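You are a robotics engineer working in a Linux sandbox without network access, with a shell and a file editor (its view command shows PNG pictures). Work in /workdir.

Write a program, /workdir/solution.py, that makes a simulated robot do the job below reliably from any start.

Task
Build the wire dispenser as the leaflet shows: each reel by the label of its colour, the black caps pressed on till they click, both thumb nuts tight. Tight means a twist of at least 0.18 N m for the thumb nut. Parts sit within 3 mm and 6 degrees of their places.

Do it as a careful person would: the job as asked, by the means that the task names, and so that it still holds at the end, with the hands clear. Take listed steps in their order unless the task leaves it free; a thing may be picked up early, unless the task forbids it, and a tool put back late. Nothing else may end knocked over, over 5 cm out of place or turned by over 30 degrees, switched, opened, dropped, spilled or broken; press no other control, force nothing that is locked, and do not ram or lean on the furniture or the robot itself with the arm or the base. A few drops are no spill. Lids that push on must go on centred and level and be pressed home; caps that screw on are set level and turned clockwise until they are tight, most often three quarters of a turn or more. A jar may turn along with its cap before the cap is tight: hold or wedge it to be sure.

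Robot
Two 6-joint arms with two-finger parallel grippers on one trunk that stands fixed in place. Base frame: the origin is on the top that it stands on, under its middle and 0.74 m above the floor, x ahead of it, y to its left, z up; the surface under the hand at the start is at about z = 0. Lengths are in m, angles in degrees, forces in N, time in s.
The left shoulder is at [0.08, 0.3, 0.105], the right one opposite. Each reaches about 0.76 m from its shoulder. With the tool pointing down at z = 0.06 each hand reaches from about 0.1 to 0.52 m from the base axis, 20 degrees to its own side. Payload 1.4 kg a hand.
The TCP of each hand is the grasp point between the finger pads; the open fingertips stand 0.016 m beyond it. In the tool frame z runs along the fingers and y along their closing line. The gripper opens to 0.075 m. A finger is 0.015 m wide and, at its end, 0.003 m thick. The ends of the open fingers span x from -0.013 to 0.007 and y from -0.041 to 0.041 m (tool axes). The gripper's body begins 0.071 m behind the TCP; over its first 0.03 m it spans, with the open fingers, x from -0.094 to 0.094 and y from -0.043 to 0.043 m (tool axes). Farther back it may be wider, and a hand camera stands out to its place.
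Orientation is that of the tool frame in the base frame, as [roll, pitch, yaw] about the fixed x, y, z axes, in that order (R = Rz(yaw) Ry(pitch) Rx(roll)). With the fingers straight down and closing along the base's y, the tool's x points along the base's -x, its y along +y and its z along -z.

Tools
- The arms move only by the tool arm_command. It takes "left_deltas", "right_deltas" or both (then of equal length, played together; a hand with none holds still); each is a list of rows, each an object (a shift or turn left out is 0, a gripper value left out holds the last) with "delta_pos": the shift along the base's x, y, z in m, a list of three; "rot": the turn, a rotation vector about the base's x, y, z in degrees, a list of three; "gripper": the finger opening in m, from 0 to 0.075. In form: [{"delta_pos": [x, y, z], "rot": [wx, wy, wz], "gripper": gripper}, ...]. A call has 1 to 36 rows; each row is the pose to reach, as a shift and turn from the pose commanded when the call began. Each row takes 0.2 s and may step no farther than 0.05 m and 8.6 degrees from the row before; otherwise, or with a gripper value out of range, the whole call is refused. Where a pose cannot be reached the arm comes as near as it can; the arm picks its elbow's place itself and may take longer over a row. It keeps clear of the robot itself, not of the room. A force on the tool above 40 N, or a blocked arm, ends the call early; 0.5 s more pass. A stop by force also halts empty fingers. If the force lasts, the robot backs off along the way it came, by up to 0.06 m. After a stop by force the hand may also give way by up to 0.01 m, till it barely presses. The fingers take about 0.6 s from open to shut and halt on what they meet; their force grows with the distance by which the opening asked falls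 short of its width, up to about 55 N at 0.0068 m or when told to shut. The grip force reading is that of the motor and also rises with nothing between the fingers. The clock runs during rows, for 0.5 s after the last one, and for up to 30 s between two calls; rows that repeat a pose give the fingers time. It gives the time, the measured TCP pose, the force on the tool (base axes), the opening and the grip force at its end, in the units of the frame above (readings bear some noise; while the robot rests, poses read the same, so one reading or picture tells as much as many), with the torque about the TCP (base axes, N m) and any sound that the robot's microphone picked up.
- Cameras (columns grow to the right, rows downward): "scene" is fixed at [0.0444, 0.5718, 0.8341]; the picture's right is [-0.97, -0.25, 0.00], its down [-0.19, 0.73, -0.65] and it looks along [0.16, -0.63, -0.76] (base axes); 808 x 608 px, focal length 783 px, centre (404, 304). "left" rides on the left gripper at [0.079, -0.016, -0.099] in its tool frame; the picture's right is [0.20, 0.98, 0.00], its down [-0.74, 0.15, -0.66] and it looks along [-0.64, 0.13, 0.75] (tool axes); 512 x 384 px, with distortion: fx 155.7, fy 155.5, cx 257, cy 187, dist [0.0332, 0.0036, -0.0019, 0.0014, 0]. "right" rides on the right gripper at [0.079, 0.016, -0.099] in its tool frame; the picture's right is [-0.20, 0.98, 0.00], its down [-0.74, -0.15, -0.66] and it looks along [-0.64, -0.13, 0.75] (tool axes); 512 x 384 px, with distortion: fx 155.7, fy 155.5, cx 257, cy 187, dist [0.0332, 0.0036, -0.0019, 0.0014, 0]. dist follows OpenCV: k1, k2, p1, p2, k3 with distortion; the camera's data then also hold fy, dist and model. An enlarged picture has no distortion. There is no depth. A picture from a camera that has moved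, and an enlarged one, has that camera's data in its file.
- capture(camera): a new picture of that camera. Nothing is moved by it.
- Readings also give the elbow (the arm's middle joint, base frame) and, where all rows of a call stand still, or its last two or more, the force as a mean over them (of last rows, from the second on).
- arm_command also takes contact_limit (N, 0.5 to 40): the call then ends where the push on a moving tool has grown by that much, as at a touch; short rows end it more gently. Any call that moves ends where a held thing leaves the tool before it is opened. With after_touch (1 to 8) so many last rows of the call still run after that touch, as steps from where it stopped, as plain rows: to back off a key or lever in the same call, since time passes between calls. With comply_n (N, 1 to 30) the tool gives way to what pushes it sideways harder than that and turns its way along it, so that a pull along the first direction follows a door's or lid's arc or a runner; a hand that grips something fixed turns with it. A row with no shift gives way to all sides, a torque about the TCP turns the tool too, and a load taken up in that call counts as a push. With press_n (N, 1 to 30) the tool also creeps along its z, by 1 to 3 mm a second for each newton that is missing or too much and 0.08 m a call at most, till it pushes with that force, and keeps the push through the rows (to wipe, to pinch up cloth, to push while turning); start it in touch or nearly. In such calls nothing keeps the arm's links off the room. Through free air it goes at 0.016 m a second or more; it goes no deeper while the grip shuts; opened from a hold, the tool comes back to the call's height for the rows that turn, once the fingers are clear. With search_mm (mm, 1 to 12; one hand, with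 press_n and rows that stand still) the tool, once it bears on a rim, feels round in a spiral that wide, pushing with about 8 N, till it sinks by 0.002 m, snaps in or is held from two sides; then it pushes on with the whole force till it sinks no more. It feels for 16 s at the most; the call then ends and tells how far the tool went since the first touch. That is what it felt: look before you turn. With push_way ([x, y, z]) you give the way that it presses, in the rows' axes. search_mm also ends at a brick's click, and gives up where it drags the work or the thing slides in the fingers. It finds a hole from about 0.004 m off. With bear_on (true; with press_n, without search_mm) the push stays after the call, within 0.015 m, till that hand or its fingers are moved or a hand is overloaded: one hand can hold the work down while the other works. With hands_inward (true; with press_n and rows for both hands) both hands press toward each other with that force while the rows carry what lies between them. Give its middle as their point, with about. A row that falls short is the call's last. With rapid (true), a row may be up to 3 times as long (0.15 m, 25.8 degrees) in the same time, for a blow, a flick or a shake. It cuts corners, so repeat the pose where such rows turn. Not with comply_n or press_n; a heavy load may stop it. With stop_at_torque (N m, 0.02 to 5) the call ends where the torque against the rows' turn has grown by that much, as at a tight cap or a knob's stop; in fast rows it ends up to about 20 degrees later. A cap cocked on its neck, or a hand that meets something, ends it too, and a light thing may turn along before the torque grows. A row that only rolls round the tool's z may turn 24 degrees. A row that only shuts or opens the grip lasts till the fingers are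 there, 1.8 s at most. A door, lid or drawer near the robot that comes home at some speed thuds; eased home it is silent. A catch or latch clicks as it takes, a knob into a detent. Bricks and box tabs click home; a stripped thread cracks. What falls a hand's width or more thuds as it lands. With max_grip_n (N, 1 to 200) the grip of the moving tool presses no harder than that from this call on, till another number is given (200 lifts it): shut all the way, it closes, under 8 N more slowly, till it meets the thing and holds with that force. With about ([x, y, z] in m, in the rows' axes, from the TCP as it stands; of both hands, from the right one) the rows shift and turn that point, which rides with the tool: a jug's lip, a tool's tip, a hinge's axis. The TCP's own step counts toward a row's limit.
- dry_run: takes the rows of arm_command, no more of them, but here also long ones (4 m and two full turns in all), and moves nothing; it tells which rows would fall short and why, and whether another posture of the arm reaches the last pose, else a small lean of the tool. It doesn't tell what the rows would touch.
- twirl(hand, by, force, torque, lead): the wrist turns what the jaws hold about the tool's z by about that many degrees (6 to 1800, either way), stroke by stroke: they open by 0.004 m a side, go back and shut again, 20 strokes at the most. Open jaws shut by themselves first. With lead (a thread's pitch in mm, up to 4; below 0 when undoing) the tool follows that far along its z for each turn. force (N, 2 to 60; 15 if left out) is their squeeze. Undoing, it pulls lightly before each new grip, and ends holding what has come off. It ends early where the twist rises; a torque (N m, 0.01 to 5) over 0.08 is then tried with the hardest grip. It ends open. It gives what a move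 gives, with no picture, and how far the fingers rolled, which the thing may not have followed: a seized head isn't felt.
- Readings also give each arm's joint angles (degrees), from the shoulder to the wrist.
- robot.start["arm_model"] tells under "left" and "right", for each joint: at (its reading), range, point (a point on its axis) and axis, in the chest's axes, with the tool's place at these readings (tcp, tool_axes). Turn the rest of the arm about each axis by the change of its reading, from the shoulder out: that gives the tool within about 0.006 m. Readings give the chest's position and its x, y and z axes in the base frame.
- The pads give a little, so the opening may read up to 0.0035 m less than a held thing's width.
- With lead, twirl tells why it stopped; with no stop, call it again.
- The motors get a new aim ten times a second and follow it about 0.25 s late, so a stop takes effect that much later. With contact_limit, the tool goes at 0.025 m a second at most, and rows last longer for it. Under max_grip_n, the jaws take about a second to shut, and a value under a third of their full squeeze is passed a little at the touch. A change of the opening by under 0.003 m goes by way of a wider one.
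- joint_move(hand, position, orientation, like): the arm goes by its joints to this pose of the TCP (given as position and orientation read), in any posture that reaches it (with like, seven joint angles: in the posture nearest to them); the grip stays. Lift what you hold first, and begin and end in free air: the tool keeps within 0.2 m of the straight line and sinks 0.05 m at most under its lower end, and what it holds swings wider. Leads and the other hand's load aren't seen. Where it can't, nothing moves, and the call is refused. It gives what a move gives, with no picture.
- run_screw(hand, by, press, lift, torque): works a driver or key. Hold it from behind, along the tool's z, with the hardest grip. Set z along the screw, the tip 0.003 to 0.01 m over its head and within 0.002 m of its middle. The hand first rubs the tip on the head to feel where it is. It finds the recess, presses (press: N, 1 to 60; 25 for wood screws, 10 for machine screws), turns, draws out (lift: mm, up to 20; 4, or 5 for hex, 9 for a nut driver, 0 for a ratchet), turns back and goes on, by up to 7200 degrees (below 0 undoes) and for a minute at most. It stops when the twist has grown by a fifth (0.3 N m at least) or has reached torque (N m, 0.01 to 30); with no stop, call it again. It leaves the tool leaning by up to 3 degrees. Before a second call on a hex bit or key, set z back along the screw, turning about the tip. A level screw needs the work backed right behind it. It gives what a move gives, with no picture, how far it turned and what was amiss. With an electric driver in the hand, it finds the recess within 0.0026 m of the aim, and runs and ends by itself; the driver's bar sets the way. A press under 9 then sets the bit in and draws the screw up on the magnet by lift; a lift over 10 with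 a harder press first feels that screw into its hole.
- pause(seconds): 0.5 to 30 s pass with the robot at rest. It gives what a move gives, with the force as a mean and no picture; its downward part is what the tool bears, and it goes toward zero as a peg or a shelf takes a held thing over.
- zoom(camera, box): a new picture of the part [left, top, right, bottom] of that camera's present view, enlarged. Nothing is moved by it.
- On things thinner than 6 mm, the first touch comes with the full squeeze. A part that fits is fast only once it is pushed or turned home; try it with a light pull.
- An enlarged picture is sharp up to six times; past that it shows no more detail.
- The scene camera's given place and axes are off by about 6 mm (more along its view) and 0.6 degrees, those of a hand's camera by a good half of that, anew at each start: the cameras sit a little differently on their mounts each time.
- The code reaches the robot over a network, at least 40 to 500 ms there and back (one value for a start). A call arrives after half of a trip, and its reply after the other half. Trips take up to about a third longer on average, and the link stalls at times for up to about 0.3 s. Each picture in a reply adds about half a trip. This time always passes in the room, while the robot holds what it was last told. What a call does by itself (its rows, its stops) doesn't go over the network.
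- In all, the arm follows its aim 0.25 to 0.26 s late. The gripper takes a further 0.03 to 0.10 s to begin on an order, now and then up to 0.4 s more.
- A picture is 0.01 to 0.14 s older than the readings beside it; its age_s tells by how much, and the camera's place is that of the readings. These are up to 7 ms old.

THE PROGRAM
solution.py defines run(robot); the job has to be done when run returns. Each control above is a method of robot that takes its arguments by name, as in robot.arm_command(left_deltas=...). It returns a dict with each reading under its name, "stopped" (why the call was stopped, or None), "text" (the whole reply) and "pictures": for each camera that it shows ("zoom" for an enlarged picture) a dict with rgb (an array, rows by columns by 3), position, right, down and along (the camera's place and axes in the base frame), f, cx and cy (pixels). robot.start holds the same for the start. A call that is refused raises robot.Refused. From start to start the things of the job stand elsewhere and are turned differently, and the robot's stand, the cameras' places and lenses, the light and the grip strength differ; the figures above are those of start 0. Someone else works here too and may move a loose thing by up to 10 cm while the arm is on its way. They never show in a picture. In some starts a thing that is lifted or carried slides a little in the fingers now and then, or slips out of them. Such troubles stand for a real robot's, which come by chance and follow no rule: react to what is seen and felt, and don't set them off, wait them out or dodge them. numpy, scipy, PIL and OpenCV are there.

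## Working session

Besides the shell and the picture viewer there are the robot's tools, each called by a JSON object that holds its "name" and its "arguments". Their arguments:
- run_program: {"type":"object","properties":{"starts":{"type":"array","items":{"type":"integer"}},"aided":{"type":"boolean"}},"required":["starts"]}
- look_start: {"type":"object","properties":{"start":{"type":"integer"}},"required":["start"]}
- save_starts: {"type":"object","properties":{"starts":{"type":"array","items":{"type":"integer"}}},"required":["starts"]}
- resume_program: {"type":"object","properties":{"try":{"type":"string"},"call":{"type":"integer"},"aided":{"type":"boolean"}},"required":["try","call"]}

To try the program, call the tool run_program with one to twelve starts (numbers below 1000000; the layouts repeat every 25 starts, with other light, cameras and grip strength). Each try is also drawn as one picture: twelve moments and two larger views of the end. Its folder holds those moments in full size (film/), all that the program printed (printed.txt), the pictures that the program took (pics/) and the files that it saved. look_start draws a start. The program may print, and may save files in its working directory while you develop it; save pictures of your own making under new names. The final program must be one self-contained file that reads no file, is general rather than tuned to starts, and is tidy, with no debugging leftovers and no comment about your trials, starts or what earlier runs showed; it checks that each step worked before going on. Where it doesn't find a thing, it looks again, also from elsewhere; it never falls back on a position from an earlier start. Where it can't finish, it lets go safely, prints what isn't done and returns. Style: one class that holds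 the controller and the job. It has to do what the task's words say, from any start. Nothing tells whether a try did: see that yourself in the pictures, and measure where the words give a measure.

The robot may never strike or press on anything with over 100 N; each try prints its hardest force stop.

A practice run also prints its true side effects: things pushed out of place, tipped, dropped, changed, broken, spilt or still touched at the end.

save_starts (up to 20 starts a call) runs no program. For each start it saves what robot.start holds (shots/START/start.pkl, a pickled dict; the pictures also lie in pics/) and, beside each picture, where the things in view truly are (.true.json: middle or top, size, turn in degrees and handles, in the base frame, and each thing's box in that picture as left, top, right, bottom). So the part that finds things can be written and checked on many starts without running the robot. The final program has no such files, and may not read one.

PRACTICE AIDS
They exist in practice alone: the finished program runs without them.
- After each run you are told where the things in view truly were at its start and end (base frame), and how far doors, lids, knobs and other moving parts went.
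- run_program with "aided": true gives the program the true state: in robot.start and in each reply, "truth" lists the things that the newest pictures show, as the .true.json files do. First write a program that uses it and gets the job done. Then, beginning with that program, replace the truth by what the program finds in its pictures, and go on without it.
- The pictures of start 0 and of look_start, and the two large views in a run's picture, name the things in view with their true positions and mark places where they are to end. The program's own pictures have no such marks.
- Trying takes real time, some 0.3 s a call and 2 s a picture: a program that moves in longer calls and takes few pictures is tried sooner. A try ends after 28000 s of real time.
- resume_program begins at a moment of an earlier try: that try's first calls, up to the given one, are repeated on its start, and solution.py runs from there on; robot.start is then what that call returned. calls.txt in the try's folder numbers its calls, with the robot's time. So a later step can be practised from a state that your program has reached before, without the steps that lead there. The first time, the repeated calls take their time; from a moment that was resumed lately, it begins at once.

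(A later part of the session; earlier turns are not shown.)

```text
truly, at the start (base frame, m): felt washer middle [0.166, 0.007, 0.004], turned 32.0 degrees; blue wire reel middle [0.226, 0.425, 0.015], turned 106.0 degrees; nylon roller middle [0.211, -0.256, 0.007], turned 108.0 degrees; felt washer middle [0.212, -0.075, 0.004], turned -156.0 degrees; green wire reel middle [0.367, 0.333, 0.015], turned -65.0 degrees; nylon roller middle [0.4, -0.156, 0.007], turned 106.0 degrees; felt washer middle [0.249, 0.295, 0.004], turned -178.0 degrees; red wire reel middle [0.213, 0.144, 0.015], turned -50.0 degrees; nylon roller middle [0.216, -0.14, 0.007], turned 178.0 degrees; roller guard middle [0.502, -0.273, 0.015], turned -100.0 degrees; spindle cap middle [0.266, -0.195, 0.008], turned -68.0 degrees; spindle cap middle [0.298, -0.143, 0.008], turned 16.0 degrees; spindle cap middle [0.423, -0.21, 0.008], turned -64.0 degrees; thumb nut middle [0.226, -0.338, 0.007], turned 121.0 degrees; thumb nut middle [0.428, -0.284, 0.007], turned 56.0 degrees; wooden rest middle [0.502, -0.273, 0.006], turned -100.0 degrees
truly, at the end (base frame, m): blue wire reel middle [0.423, 0.105, 0.041], turned 52.0 degrees; nylon roller middle [0.311, 0.049, 0.025], turned -155.0 degrees; felt washer middle [0.267, -0.008, 0.014], turned -123.0 degrees; green wire reel middle [0.423, 0.02, 0.041], turned -79.0 degrees; nylon roller middle [0.312, -0.009, 0.025], turned -3.0 degrees; red wire reel middle [0.424, -0.065, 0.033], turned -105.0 degrees; nylon roller middle [0.335, 0.02, 0.025], turned 174.0 degrees; roller guard middle [0.322, 0.021, 0.036], turned -90.0 degrees; spindle cap middle [0.423, 0.02, 0.065], turned -21.0 degrees; spindle cap middle [0.423, 0.105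, 0.065], turned 49.0 degrees; spindle cap middle [0.423, -0.065, 0.065], turned 97.0 degrees; thumb nut middle [0.226, -0.338, 0.007], turned 121.0 degrees; thumb nut middle [0.428, -0.284, 0.007], turned 56.0 degrees; teal t-shirt middle [0.212, -0.639, 0.022]; red jig peg middle [0.305, 0.539, 0.027], turned 90.0 degrees; blue jig peg middle [0.305, 0.491, 0.027], turned 90.0 degrees
2 12.81  4.41] [-0.4 -0.8  0.1] [-0.18  0.09  0.04]
[1156] line [ -0.7  -0.6 -20. ] [ 0.2 -0.1 -0.3] [-0.7, 0.1, -0.2]
[1157]     settle [ 0.3 -0.1  0.5]
[1158] held 0.82 0 [ 1.4 -0.1 15.2] [-0.  0. -0.] 0.1
[1160] sight left 113 11 [ 0.55  0.38  1.31  8.41 12.84  4.7 ] [0.5 0.  0.2] [-0.19  0.11  0.16]
[1160] line [  0.4   0.6 -20.5] [-0.  -0.2  0.4] [-1.7, -0.5, -0.1]
[1161]     settle [-0.   0.6 -0.3]
[1162]     settle [ 0.1 -0.3 -0.2]
[1163] held 0.85 0 [ 1.4 -0.1 15.2] [ 0. -0. -0.] 0.1
[1165] sight left 111 12 [ 0.53  0.38  1.23  7.93 12.11  4.54] [0.1 0.  0.1] [-0.2   0.08  0.13]
[1165] line [ -0.1   0.3 -19.9] [ 0.1 -0.1 -0.5] [0.2, -0.1, 1.0]
[1166]     settle [ 0.  -0.1  0. ]
[1167] held 0.84 0 [ 1.3 -0.1 15.2] [-0.1  0.   0. ] 0.1
[1169] sight left 111 11 [ 0.56  0.39  1.28  7.94 12.97  4.49] [ 0.1 -0.7  0.1] [-0.18  0.11  0.09]
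[1169] line [ -0.4  -0.1 -20. ] [0.1 0.  0.2] [0.0, -0.2, 1.2]
[1171] held 0.79 0 [ 1.5 -0.2 15.2] [ 0.1 -0.1 -0. ] 0.6
[1173] sight left 97 3 [ 0.53  0.53  1.87 11.4  16.61  7.18] [-0.9 -1.1 -0.1] [-0.16  0.12  0.  ]
[1173] line [ 1.  -0.9  0.5] [ 0.7 -0.1  0.3] [0.3, 0.7, 4.9]
[1177] sight left 112 11 [ 0.5   0.4   1.32  8.18 13.38  4.74] [ 0.3 -0.1  0.8] [-0.29  0.05  0.1 ]
[1178] seated guard 0.78 [-0.4  0.2 -1. ] [-0.6  0.1  0.1]
cpu 836
................................................................................................................................................................................................................................................................................................................................................................................................................................................................................................................................................................................................................................................................................................................................................................................................................................................................................................................................................................................................................................................................................................................................................................................................................................................

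start 52: the program ran to its end; ended at 2551 s after 1062 calls; force stops 0; side effects: none; picture: runs/021_start52/film.png
truly, at the start (base frame, m): felt washer middle [0.214, -0.197, 0.004], turned 105.0 degrees; blue wire reel middle [0.409, 0.012, 0.015], turned -102.0 degrees; nylon roller middle [0.199, -0.651, 0.007], turned 176.0 degrees; felt washer middle [0.383, -0.08, 0.004], turned -126.0 degrees; green wire reel middle [0.55, 0.014, 0.015], turned -66.0 degrees; nylon roller middle [0.494, -0.258, 0.007], turned 36.0 degrees; felt washer middle [0.3, -0.038, 0.004], turned 43.0 degrees; red wire reel middle [0.15, -0.019, 0.015], turned -15.0 degrees; nylon roller middle [0.338, -0.556, 0.007], turned 54.0 degrees; roller guard middle [0.461, -0.579, 0.015], turned -63.0 degrees; spindle cap middle [0.175, -0.318, 0.008], turned 172.0 degrees; spindle cap middle [0.253, -0.424, 0.008], turned 39.0 degrees; spindle cap middle [0.329, -0.463, 0.008], turned 135.0 degrees; thumb nut middle [0.138, -0.52, 0.007], turned 20.0 degrees; thumb nut middle [0.341, -0.632, 0.007], turned 160.0 degrees; red jig peg middle [0.405, 0.239, 0.027], turned 90.0 degrees
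truly, at the end (base frame, m): blue wire reel middle [0.424, -0.195, 0.041], turned -97.0 degrees; nylon roller middle [0.076, -0.409, 0.011], turned -90.0 degrees; green wire reel middle [0.424, -0.28, 0.041], turned -97.0 degrees; nylon roller middle [0.312, -0.251, 0.025], turned 5.0 degrees; felt washer middle [0.404, -0.136, 0.014], turned -8.0 degrees; red wire reel middle [0.423, -0.366, 0.033], turned -102.0 degrees; roller guard middle [0.324, -0.279, 0.036], turned 90.0 degrees; spindle cap middle [0.423, -0.365, 0.065], turned -88.0 degrees; spindle cap middle [0.423, -0.28, 0.065], turned 58.0 degrees; spindle cap middle [0.423, -0.195, 0.065], turned 82.0 degrees; thumb nut middle [0.173, -0.278, 0.007], turned 88.0 degrees; thumb nut middle [0.323, -0.218, 0.046], turned -70.0 degrees; teal t-shirt middle [0.212, -0.939, 0.022]; peg holder middle [0.355, 0.605, 0.011], turned -90.0 degrees
8, -1.8, 4.3] 0.0241
[1028]     settle [-2.1 -1.4  1.2]
[1029]     settle [-0.4 -0.3  0. ]
[1031]   stroke 108 [-0.4 -0.3  3.5] [-0.03, -0.2, 0.05] [0.3, -0.3, 4.8] 0.0237
[1034]     settle [-3.1 -0.8  1.2]
[1035]     settle [-0.1  0.5  0.5]
[1037]   stroke 108 [-0.5  0.6  4.3] [-0.02, -0.38, 0.06] [-0.6, -1.0, 4.1] 0.0238
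[1040]     settle [-2.  -0.5 -0.3]
[1041]     settle [ 0.2 -0.5  1.1]
[1043]   stroke 108 [-0.8  2.   4.8] [-0.05, 0.1, 0.06] [1.2, -2.2, 6.6] 0.0239
[1046]     settle [-2.7 -0.9  0.6]
[1047]     settle [ 0.4  0.1 -0.3]
  #1049 t=2525.1 arm_command: stopped in row 7 (right hand): | stopped in row 7 (right hand): the torque grew by the amount asked; the commanded pose is now the measured one
[1049]   stroke -104 [ 0.8 -2.3  4.2] [-0.07, -0.06, -0.14] [0.2, 1.5, 1.3] 0.0237
[1052]     settle [-1.8 -1.2  1.5]
[1053]     settle [-0.2  0.5 -0.3]
  #1055 t=2536.6 arm_command: stopped in row 3 (right hand): | stopped in row 3 (right hand): the torque grew by the amount asked; the commanded pose is now the measured one
[1055]   stroke -79 [ 0.9 -2.6  4.7] [0.03, -0.06, -0.35] [2.7, 2.2, 1.4] 0.0244
[1059] sight right 123 18 [ 0.66  0.76  0.99 13.44 12.67  4.01] [-0.2  1.2 -0.2] [ 0.17  0.14 -0.03]
[1060] seated thumb nut 0.99 [ 0.5 -0.2 -0.1] [ 0.4  0.4 -0. ]
cpu 741
................................................................................................................................................................................................................................................................................................................................................................................................................................................................................................................................................................................................................................................................................................................................................................................................................................................................................................................................................................................................................................................................................................................................................................................................................................................

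start 53: the program ran to its end; ended at 2118 s after 892 calls; force stops 4, the hardest at 43 N; side effects: none; picture: runs/021_start53/film.png
truly, at the start (base frame, m): felt washer middle [0.143, -0.088, 0.004], turned 113.0 degrees; blue wire reel middle [0.285, 0.055, 0.015], turned 6.0 degrees; nylon roller middle [0.324, -0.42, 0.007], turned 177.0 degrees; felt washer middle [0.214, -0.206, 0.004], turned -142.0 degrees; green wire reel middle [0.444, 0.109, 0.015], turned 55.0 degrees; nylon roller middle [0.211, -0.151, 0.007], turned 4.0 degrees; felt washer middle [0.22, 0.126, 0.004], turned -18.0 degrees; red wire reel middle [0.095, 0.116, 0.015], turned -27.0 degrees; nylon roller middle [0.26, -0.048, 0.007], turned 150.0 degrees; roller guard middle [0.505, -0.451, 0.015], turned -62.0 degrees; spindle cap middle [0.211, -0.31, 0.008], turned 153.0 degrees; spindle cap middle [0.275, -0.363, 0.008], turned 135.0 degrees; spindle cap middle [0.411, -0.373, 0.008], turned 30.0 degrees; thumb nut middle [0.266, -0.439, 0.007], turned 156.0 degrees; thumb nut middle [0.29, -0.505, 0.007], turned 50.0 degrees; yellow jig peg middle [0.405, 0.291, 0.027], turned 90.0 degrees
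truly, at the end (base frame, m): felt washer middle [0.423, -0.094, 0.022], turned 86.0 degrees; blue wire reel middle [0.374, -0.025, 0.024], turned -21.0 degrees; nylon roller middle [0.261, -0.119, 0.011], turned -139.0 degrees; felt washer middle [0.423, -0.266, 0.022], turned 128.0 degrees; green wire reel middle [0.423, -0.179, 0.041], turned -167.0 degrees; nylon roller middle [0.335, -0.18, 0.025], turned -24.0 degrees; felt washer middle [0.424, -0.18, 0.022], turned -108.0 degrees; red wire reel middle [0.423, -0.265, 0.041], turned 147.0 degrees; nylon roller middle [0.311, -0.151, 0.025], turned -128.0 degrees; roller guard middle [0.505, -0.451, 0.015], turned -62.0 degrees; spindle cap middle [0.423, -0.265, 0.065], turned -152.0 degrees; spindle cap middle [0.423, -0.095, 0.065], turned -149.0 degrees; spindle cap middle [0.406, -0.227, 0.029], turned -21.0 degrees; thumb nut middle [0.266, -0.439, 0.007], turned 156.0 degrees; thumb nut middle [0.29, -0.505, 0.007], turned 50.0 degrees; teal t-shirt middle [0.212, -0.839, 0.022]
p -0.0
[864] loose nylon roller 0.97 [256.9 -53.6   1.1] [ 0.2 -0.7 -0. ] up -0.0
[865]     settle [-0.5 -0.1  0.7]
[866]     down [-0.1  0.4 -0.3]
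[867] take -9 6 0.023 [2.3, 2.0, 5.8]
[868] RECOVERED nylon roller
[870] held 0.98 0 [-2.9  0.2 17.9] [-0.6  0.2 -0.3] 0.1
[872] sight right 171 48 [0.25 0.23 0.42 4.12 4.44 2.66] [-1.4 -0.3  0.2] [ 0.29  0.23 -0.07]
[872] line [ -0.9   1.8 -30. ] [0. 0. 0.] [-0.4, 1.4, -0.2]
[873]     settle [-0.7  0.2 -0.1]
[874]     settle [ 0.3  0.4 -0.2]
[875] held 0.98 0 [-2.7  0.3 17.7] [ 0.1  0.1 -0.2] 0.1
[877] sight right 169 54 [0.2  0.19 0.37 3.82 4.08 2.63] [-2.3  0.2  0.1] [0.27 0.3  0.06]
[877] line [ -0.7   0.5 -19. ] [0. 0. 0.] [0.2, -0.2, 1.8]
[878]     settle [ 0.2 -0.   0.1]
[879] held 0.96 0 [-2.7  0.3 17.7] [ 0.  0. -0.] 0.1
[881] sight right 169 55 [0.21 0.2  0.37 3.89 4.07 2.65] [-2.3  0.2  0.1] [0.27 0.29 0.06]
[881] line [ -0.2   0.  -19.1] [0. 0. 0.] [0.2, 0.3, 1.8]
[883] held 0.93 0 [-2.8  0.3 17.6] [-0.1  0.  -0. ] 0.4
[885] sight right 150 50 [0.22 0.16 0.33 3.73 3.78 2.84] [-2.8  0.8 -0.2] [0.23 0.23 0.14]
[885] line [-0.4 -0.3 -0.3] [0. 0. 0.] [0.9, -0.7, 4.8]
[889] sight right 174 55 [0.2  0.19 0.33 3.74 3.85 2.41] [-2. -0.  1.] [ 0.32  0.16 -0.02]
[890] seated nylon roller 0.98 [ 0.1 -0.2  0.6] [0.3 0.1 0. ]
cpu 704
................................................................................................................................................................................................................................................................................................................................................................................................................................................................................................................................................................................................................................................................................................................................................................................................................................................................................................................................................................................................................................................................................................................................................................................................................................................

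start 54: the program ran to its end; ended at 2453 s after 1007 calls; force stops 5, the hardest at 51 N; side effects: none; picture: runs/021_start54/film.png
truly, at the start (base frame, m): felt washer middle [0.231, -0.029, 0.004], turned -73.0 degrees; blue wire reel middle [0.375, 0.04, 0.015], turned -28.0 degrees; nylon roller middle [0.148, -0.323, 0.007], turned -148.0 degrees; felt washer middle [0.213, 0.109, 0.004], turned -13.0 degrees; green wire reel middle [0.416, 0.199, 0.015], turned 52.0 degrees; nylon roller middle [0.257, -0.129, 0.007], turned -154.0 degrees; felt washer middle [0.229, -0.215, 0.004], turned 150.0 degrees; red wire reel middle [0.143, -0.047, 0.015], turned -80.0 degrees; nylon roller middle [0.132, -0.393, 0.007], turned -59.0 degrees; roller guard middle [0.467, -0.426, 0.015], turned -85.0 degrees; spindle cap middle [0.262, -0.355, 0.008], turned -159.0 degrees; spindle cap middle [0.313, -0.389, 0.008], turned 76.0 degrees; spindle cap middle [0.394, -0.347, 0.008], turned 76.0 degrees; thumb nut middle [0.285, -0.524, 0.007], turned 45.0 degrees; thumb nut middle [0.38, -0.517, 0.007], turned -117.0 degrees; yellow jig peg middle [0.405, 0.291, 0.027], turned 90.0 degrees
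truly, at the end (base frame, m): felt washer middle [0.292, -0.044, 0.017], turned -81.0 degrees; blue wire reel middle [0.423, -0.094, 0.041], turned -16.0 degrees; nylon roller middle [0.312, -0.151, 0.025], turned -19.0 degrees; felt washer middle [0.423, -0.094, 0.022], turned -35.0 degrees; green wire reel middle [0.423, -0.18, 0.041], turned -15.0 degrees; nylon roller middle [0.311, -0.209, 0.025], turned -132.0 degrees; red wire reel middle [0.424, -0.265, 0.033], turned -148.0 degrees; nylon roller middle [0.334, -0.18, 0.025], turned -8.0 degrees; roller guard middle [0.324, -0.179, 0.036], turned 90.0 degrees; spindle cap middle [0.426, -0.134, 0.029], turned -24.0 degrees; spindle cap middle [0.423, -0.095, 0.065], turned 141.0 degrees; spindle cap middle [0.423, -0.18, 0.065], turned 114.0 degrees; thumb nut middle [0.285, -0.524, 0.007], turned 45.0 degrees; thumb nut middle [0.38, -0.517, 0.007], turned -117.0 degrees; teal t-shirt middle [0.212, -0.839, 0.022]
ttle [0.8 0.2 0.1]
[979]     down [-0.2 -0.   0.1]
[980] take -75 12 0.0336 [2.6, 2.1, 3.5]
[983] held 0.9 0 [-1.   0.2 15.1] [ 0.6  0.2 -2.1] 1.4
[985] sight right 127 11 [ 0.73  0.46  1.52  8.76 14.81  4.97] [-0.8  0.3 -0.1] [ 0.22  0.12 -0.07]
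[985] line [  1.8   2.2 -30.1] [2.2 0.1 1.5] [-0.4, 0.3, 1.0]
[986]     settle [-0.7  0.  -1.1]
[987]     settle [ 0.9 -0.6 -0.1]
[988]     settle [-0.9 -0.2  0.4]
[989] held 0.93 0 [-0.9  0.2 14.9] [ 0.1  0.  -0.1] 0.2
[991] sight right 107 0 [ 0.65  0.41  2.67 13.07 26.8   7.91] [-0.8  0.6 -0.2] [ 0.22  0.12 -0.05]
[991] line [  0.8   0.2 -20.8] [0.1 0.2 0. ] [-3.3, 0.2, -0.9]
[992]     settle [0.2 0.7 0.7]
[993]     settle [ 0.3  0.3 -0.2]
[994] held 0.95 0 [-1.   0.2 15. ] [-0.1 -0.   0.1] 0.2
[996] sight right 107 1 [ 0.63  0.43  2.86 13.81 28.94  8.19] [-0.7  0.9 -0.3] [ 0.21  0.12 -0.05]
[996] line [ -0.3   0.2 -19.5] [ 0.3  0.5 -0.3] [0.3, 0.1, 0.5]
[998] held 0.68 0 [-0.9  0.1 15.2] [ 0.1 -0.1  0.2] 0.4
[1000] sight right 98 4 [ 0.57  0.53  1.96 11.11 18.72  7.41] [-1.1  1.  -0.7] [ 0.19  0.15 -0.03]
[1000] line [-0.2 -0.1 -0.7] [-0.1  0.5 -0.2] [-0.3, -0.8, 3.0]
[1004] sight right 116 4 [ 0.49  0.47  1.44  8.24 14.5   4.63] [-0.9  0.7  0.2] [ 0.22  0.1  -0.03]
[1005] seated guard 0.85 [-0.2 -0.1  0.5] [-0.   0.1  0.2]
cpu 773
................................................................................................................................................................................................................................................................................................................................................................................................................................................................................................................................................................................................................................................................................................................................................................................................................................................................................................................................................................................................................................................................................................................................................................................................................................................

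start 56: the program ran to its end; ended at 2129 s after 898 calls; force stops 0; side effects: none; picture: runs/021_start56/film.png
truly, at the start (base frame, m): felt washer middle [0.208, -0.018, 0.004], turned 40.0 degrees; blue wire reel middle [0.486, 0.372, 0.015], turned 17.0 degrees; nylon roller middle [0.162, -0.11, 0.007], turned 17.0 degrees; felt washer middle [0.24, 0.275, 0.004], turned 80.0 degrees; green wire reel middle [0.589, 0.258, 0.015], turned 53.0 degrees; nylon roller middle [0.355, -0.271, 0.007], turned 124.0 degrees; felt washer middle [0.366, 0.297, 0.004], turned 152.0 degrees; red wire reel middle [0.247, 0.182, 0.015], turned 139.0 degrees; nylon roller middle [0.245, -0.182, 0.007], turned 86.0 degrees; roller guard middle [0.445, -0.289, 0.015], turned -82.0 degrees; spindle cap middle [0.299, -0.239, 0.008], turned 82.0 degrees; spindle cap middle [0.361, -0.219, 0.008], turned -167.0 degrees; spindle cap middle [0.454, -0.181, 0.008], turned 75.0 degrees; thumb nut middle [0.22, -0.359, 0.007], turned -163.0 degrees; thumb nut middle [0.341, -0.366, 0.007], turned -102.0 degrees; wooden rest middle [0.445, -0.289, 0.006], turned -82.0 degrees
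truly, at the end (base frame, m): felt washer middle [0.422, 0.055, 0.022], turned 62.0 degrees; blue wire reel middle [0.423, 0.054, 0.041], turned 55.0 degrees; nylon roller middle [0.335, -0.03, 0.025], turned 5.0 degrees; green wire reel middle [0.503, 0.053, 0.028], turned 13.0 degrees; nylon roller middle [0.355, -0.271, 0.007], turned 124.0 degrees; felt washer middle [0.423, -0.029, 0.022], turned 101.0 degrees; red wire reel middle [0.423, -0.114, 0.041], turned 24.0 degrees; nylon roller middle [0.311, -0.001, 0.025], turned 92.0 degrees; roller guard middle [0.445, -0.289, 0.015], turned -82.0 degrees; spindle cap middle [0.423, 0.055, 0.065], turned 163.0 degrees; spindle cap middle [0.423, -0.03, 0.065], turned 155.0 degrees; spindle cap middle [0.436, -0.154, 0.026], turned 9.0 degrees; thumb nut middle [0.22, -0.359, 0.007], turned -163.0 degrees; thumb nut middle [0.341, -0.366, 0.007], turned -102.0 degrees; teal t-shirt middle [0.212, -0.689, 0.022]; red jig peg middle [0.305, 0.489, 0.027], turned 90.0 degrees
60
[868] TRUTH [([-44.0, 2.0, 7.0], 0), ([-23.0, -239.0, -11.0], 0), ([-89.0, -2.0, 7.0], 0)]
[868] pick nylon roller [ 0.294 -0.036  0.018] left -40 6 0.04 direct
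[872] loose nylon roller 1.0 [292.9 -36.4  18.3] [0.  0.9 0.3] up -0.0
[874] loose nylon roller 0.98 [292.  -36.1  18.4] [-0.9  0.2  0.1] up -0.0
[875]     settle [-0.5  1.5 -0.6]
[876]     settle [ 0.6 -0.5  0.8]
[877]     down [-0.2  0.2  0.3]
[878] take -40 6 0.0233 [-1.1, 2.3, 3.1]
[879] RECOVERED nylon roller
[881] held 0.98 0 [-3.3 -0.3 18.8] [-0.9 -0.3  0. ] 0.4
[883] sight left 205 67 [0.25 0.22 0.51 3.06 4.4  2.17] [-0.3 -0.2 -0.4] [-0.08  0.01  0.06]
[883] line [  0.8  -1.1 -29.2] [0. 0. 0.] [-2.8, 3.4, -0.8]
[884]     settle [-0.   0.5 -0.1]
[885] held 0.98 0 [-3.3 -0.3 18.7] [-0.  0. -0.] 0.2
[887] sight left 201 66 [0.25 0.2  0.5  3.08 4.4  2.29] [-0.1 -0.2 -0.3] [-0.08  0.04  0.04]
[887] line [  0.   -0.2 -18.8] [0. 0. 0.] [-3.2, 2.4, -0.2]
[889] held 0.8 0 [-3.4 -0.4 18.7] [-0.1 -0.1 -0. ] 0.6
[891] sight left 195 65 [0.27 0.16 0.41 2.68 3.79 2.18] [-0.9 -0.2 -0.6] [-0.06  0.02 -0.01]
[891] line [-0.4  0.1 -0.1] [0. 0. 0.] [-1.9, 0.5, 4.1]
[895] sight left 207 68 [0.23 0.21 0.47 3.08 4.43 2.28] [-0.6 -0.4  0.8] [-0.13 -0.05  0.07]
[896] seated nylon roller 0.98 [-0.1  0.3 -0.4] [-0.2  0.  -0. ]
cpu 825
................................................................................................................................................................................................................................................................................................................................................................................................................................................................................................................................................................................................................................................................................................................................................................................................................................................................................................................................................................................................................................................................................................................................................................................................................................................
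```

```bash
cd /workdir && wc -l src/*.py && ls runs | tail -30
```

```text
  214 src/a_geometry.py
  208 src/b_vision.py
  208 src/c_parts.py
  310 src/d_robot.py
  561 src/e_job.py
 1501 total
017_start35
017_start36
017_start37
017_start38
017_start39
017_start40
017_start41
017_start42
017_start43
017_start44
017_start45
018_start36
018_start37
018_start41
018_start43
019_start36
020_start36
020_start37
020_start41
020_start43
021_start46
021_start47
021_start48
021_start49
021_start50
021_start51
021_start52
021_start53
021_start54
021_start56
```

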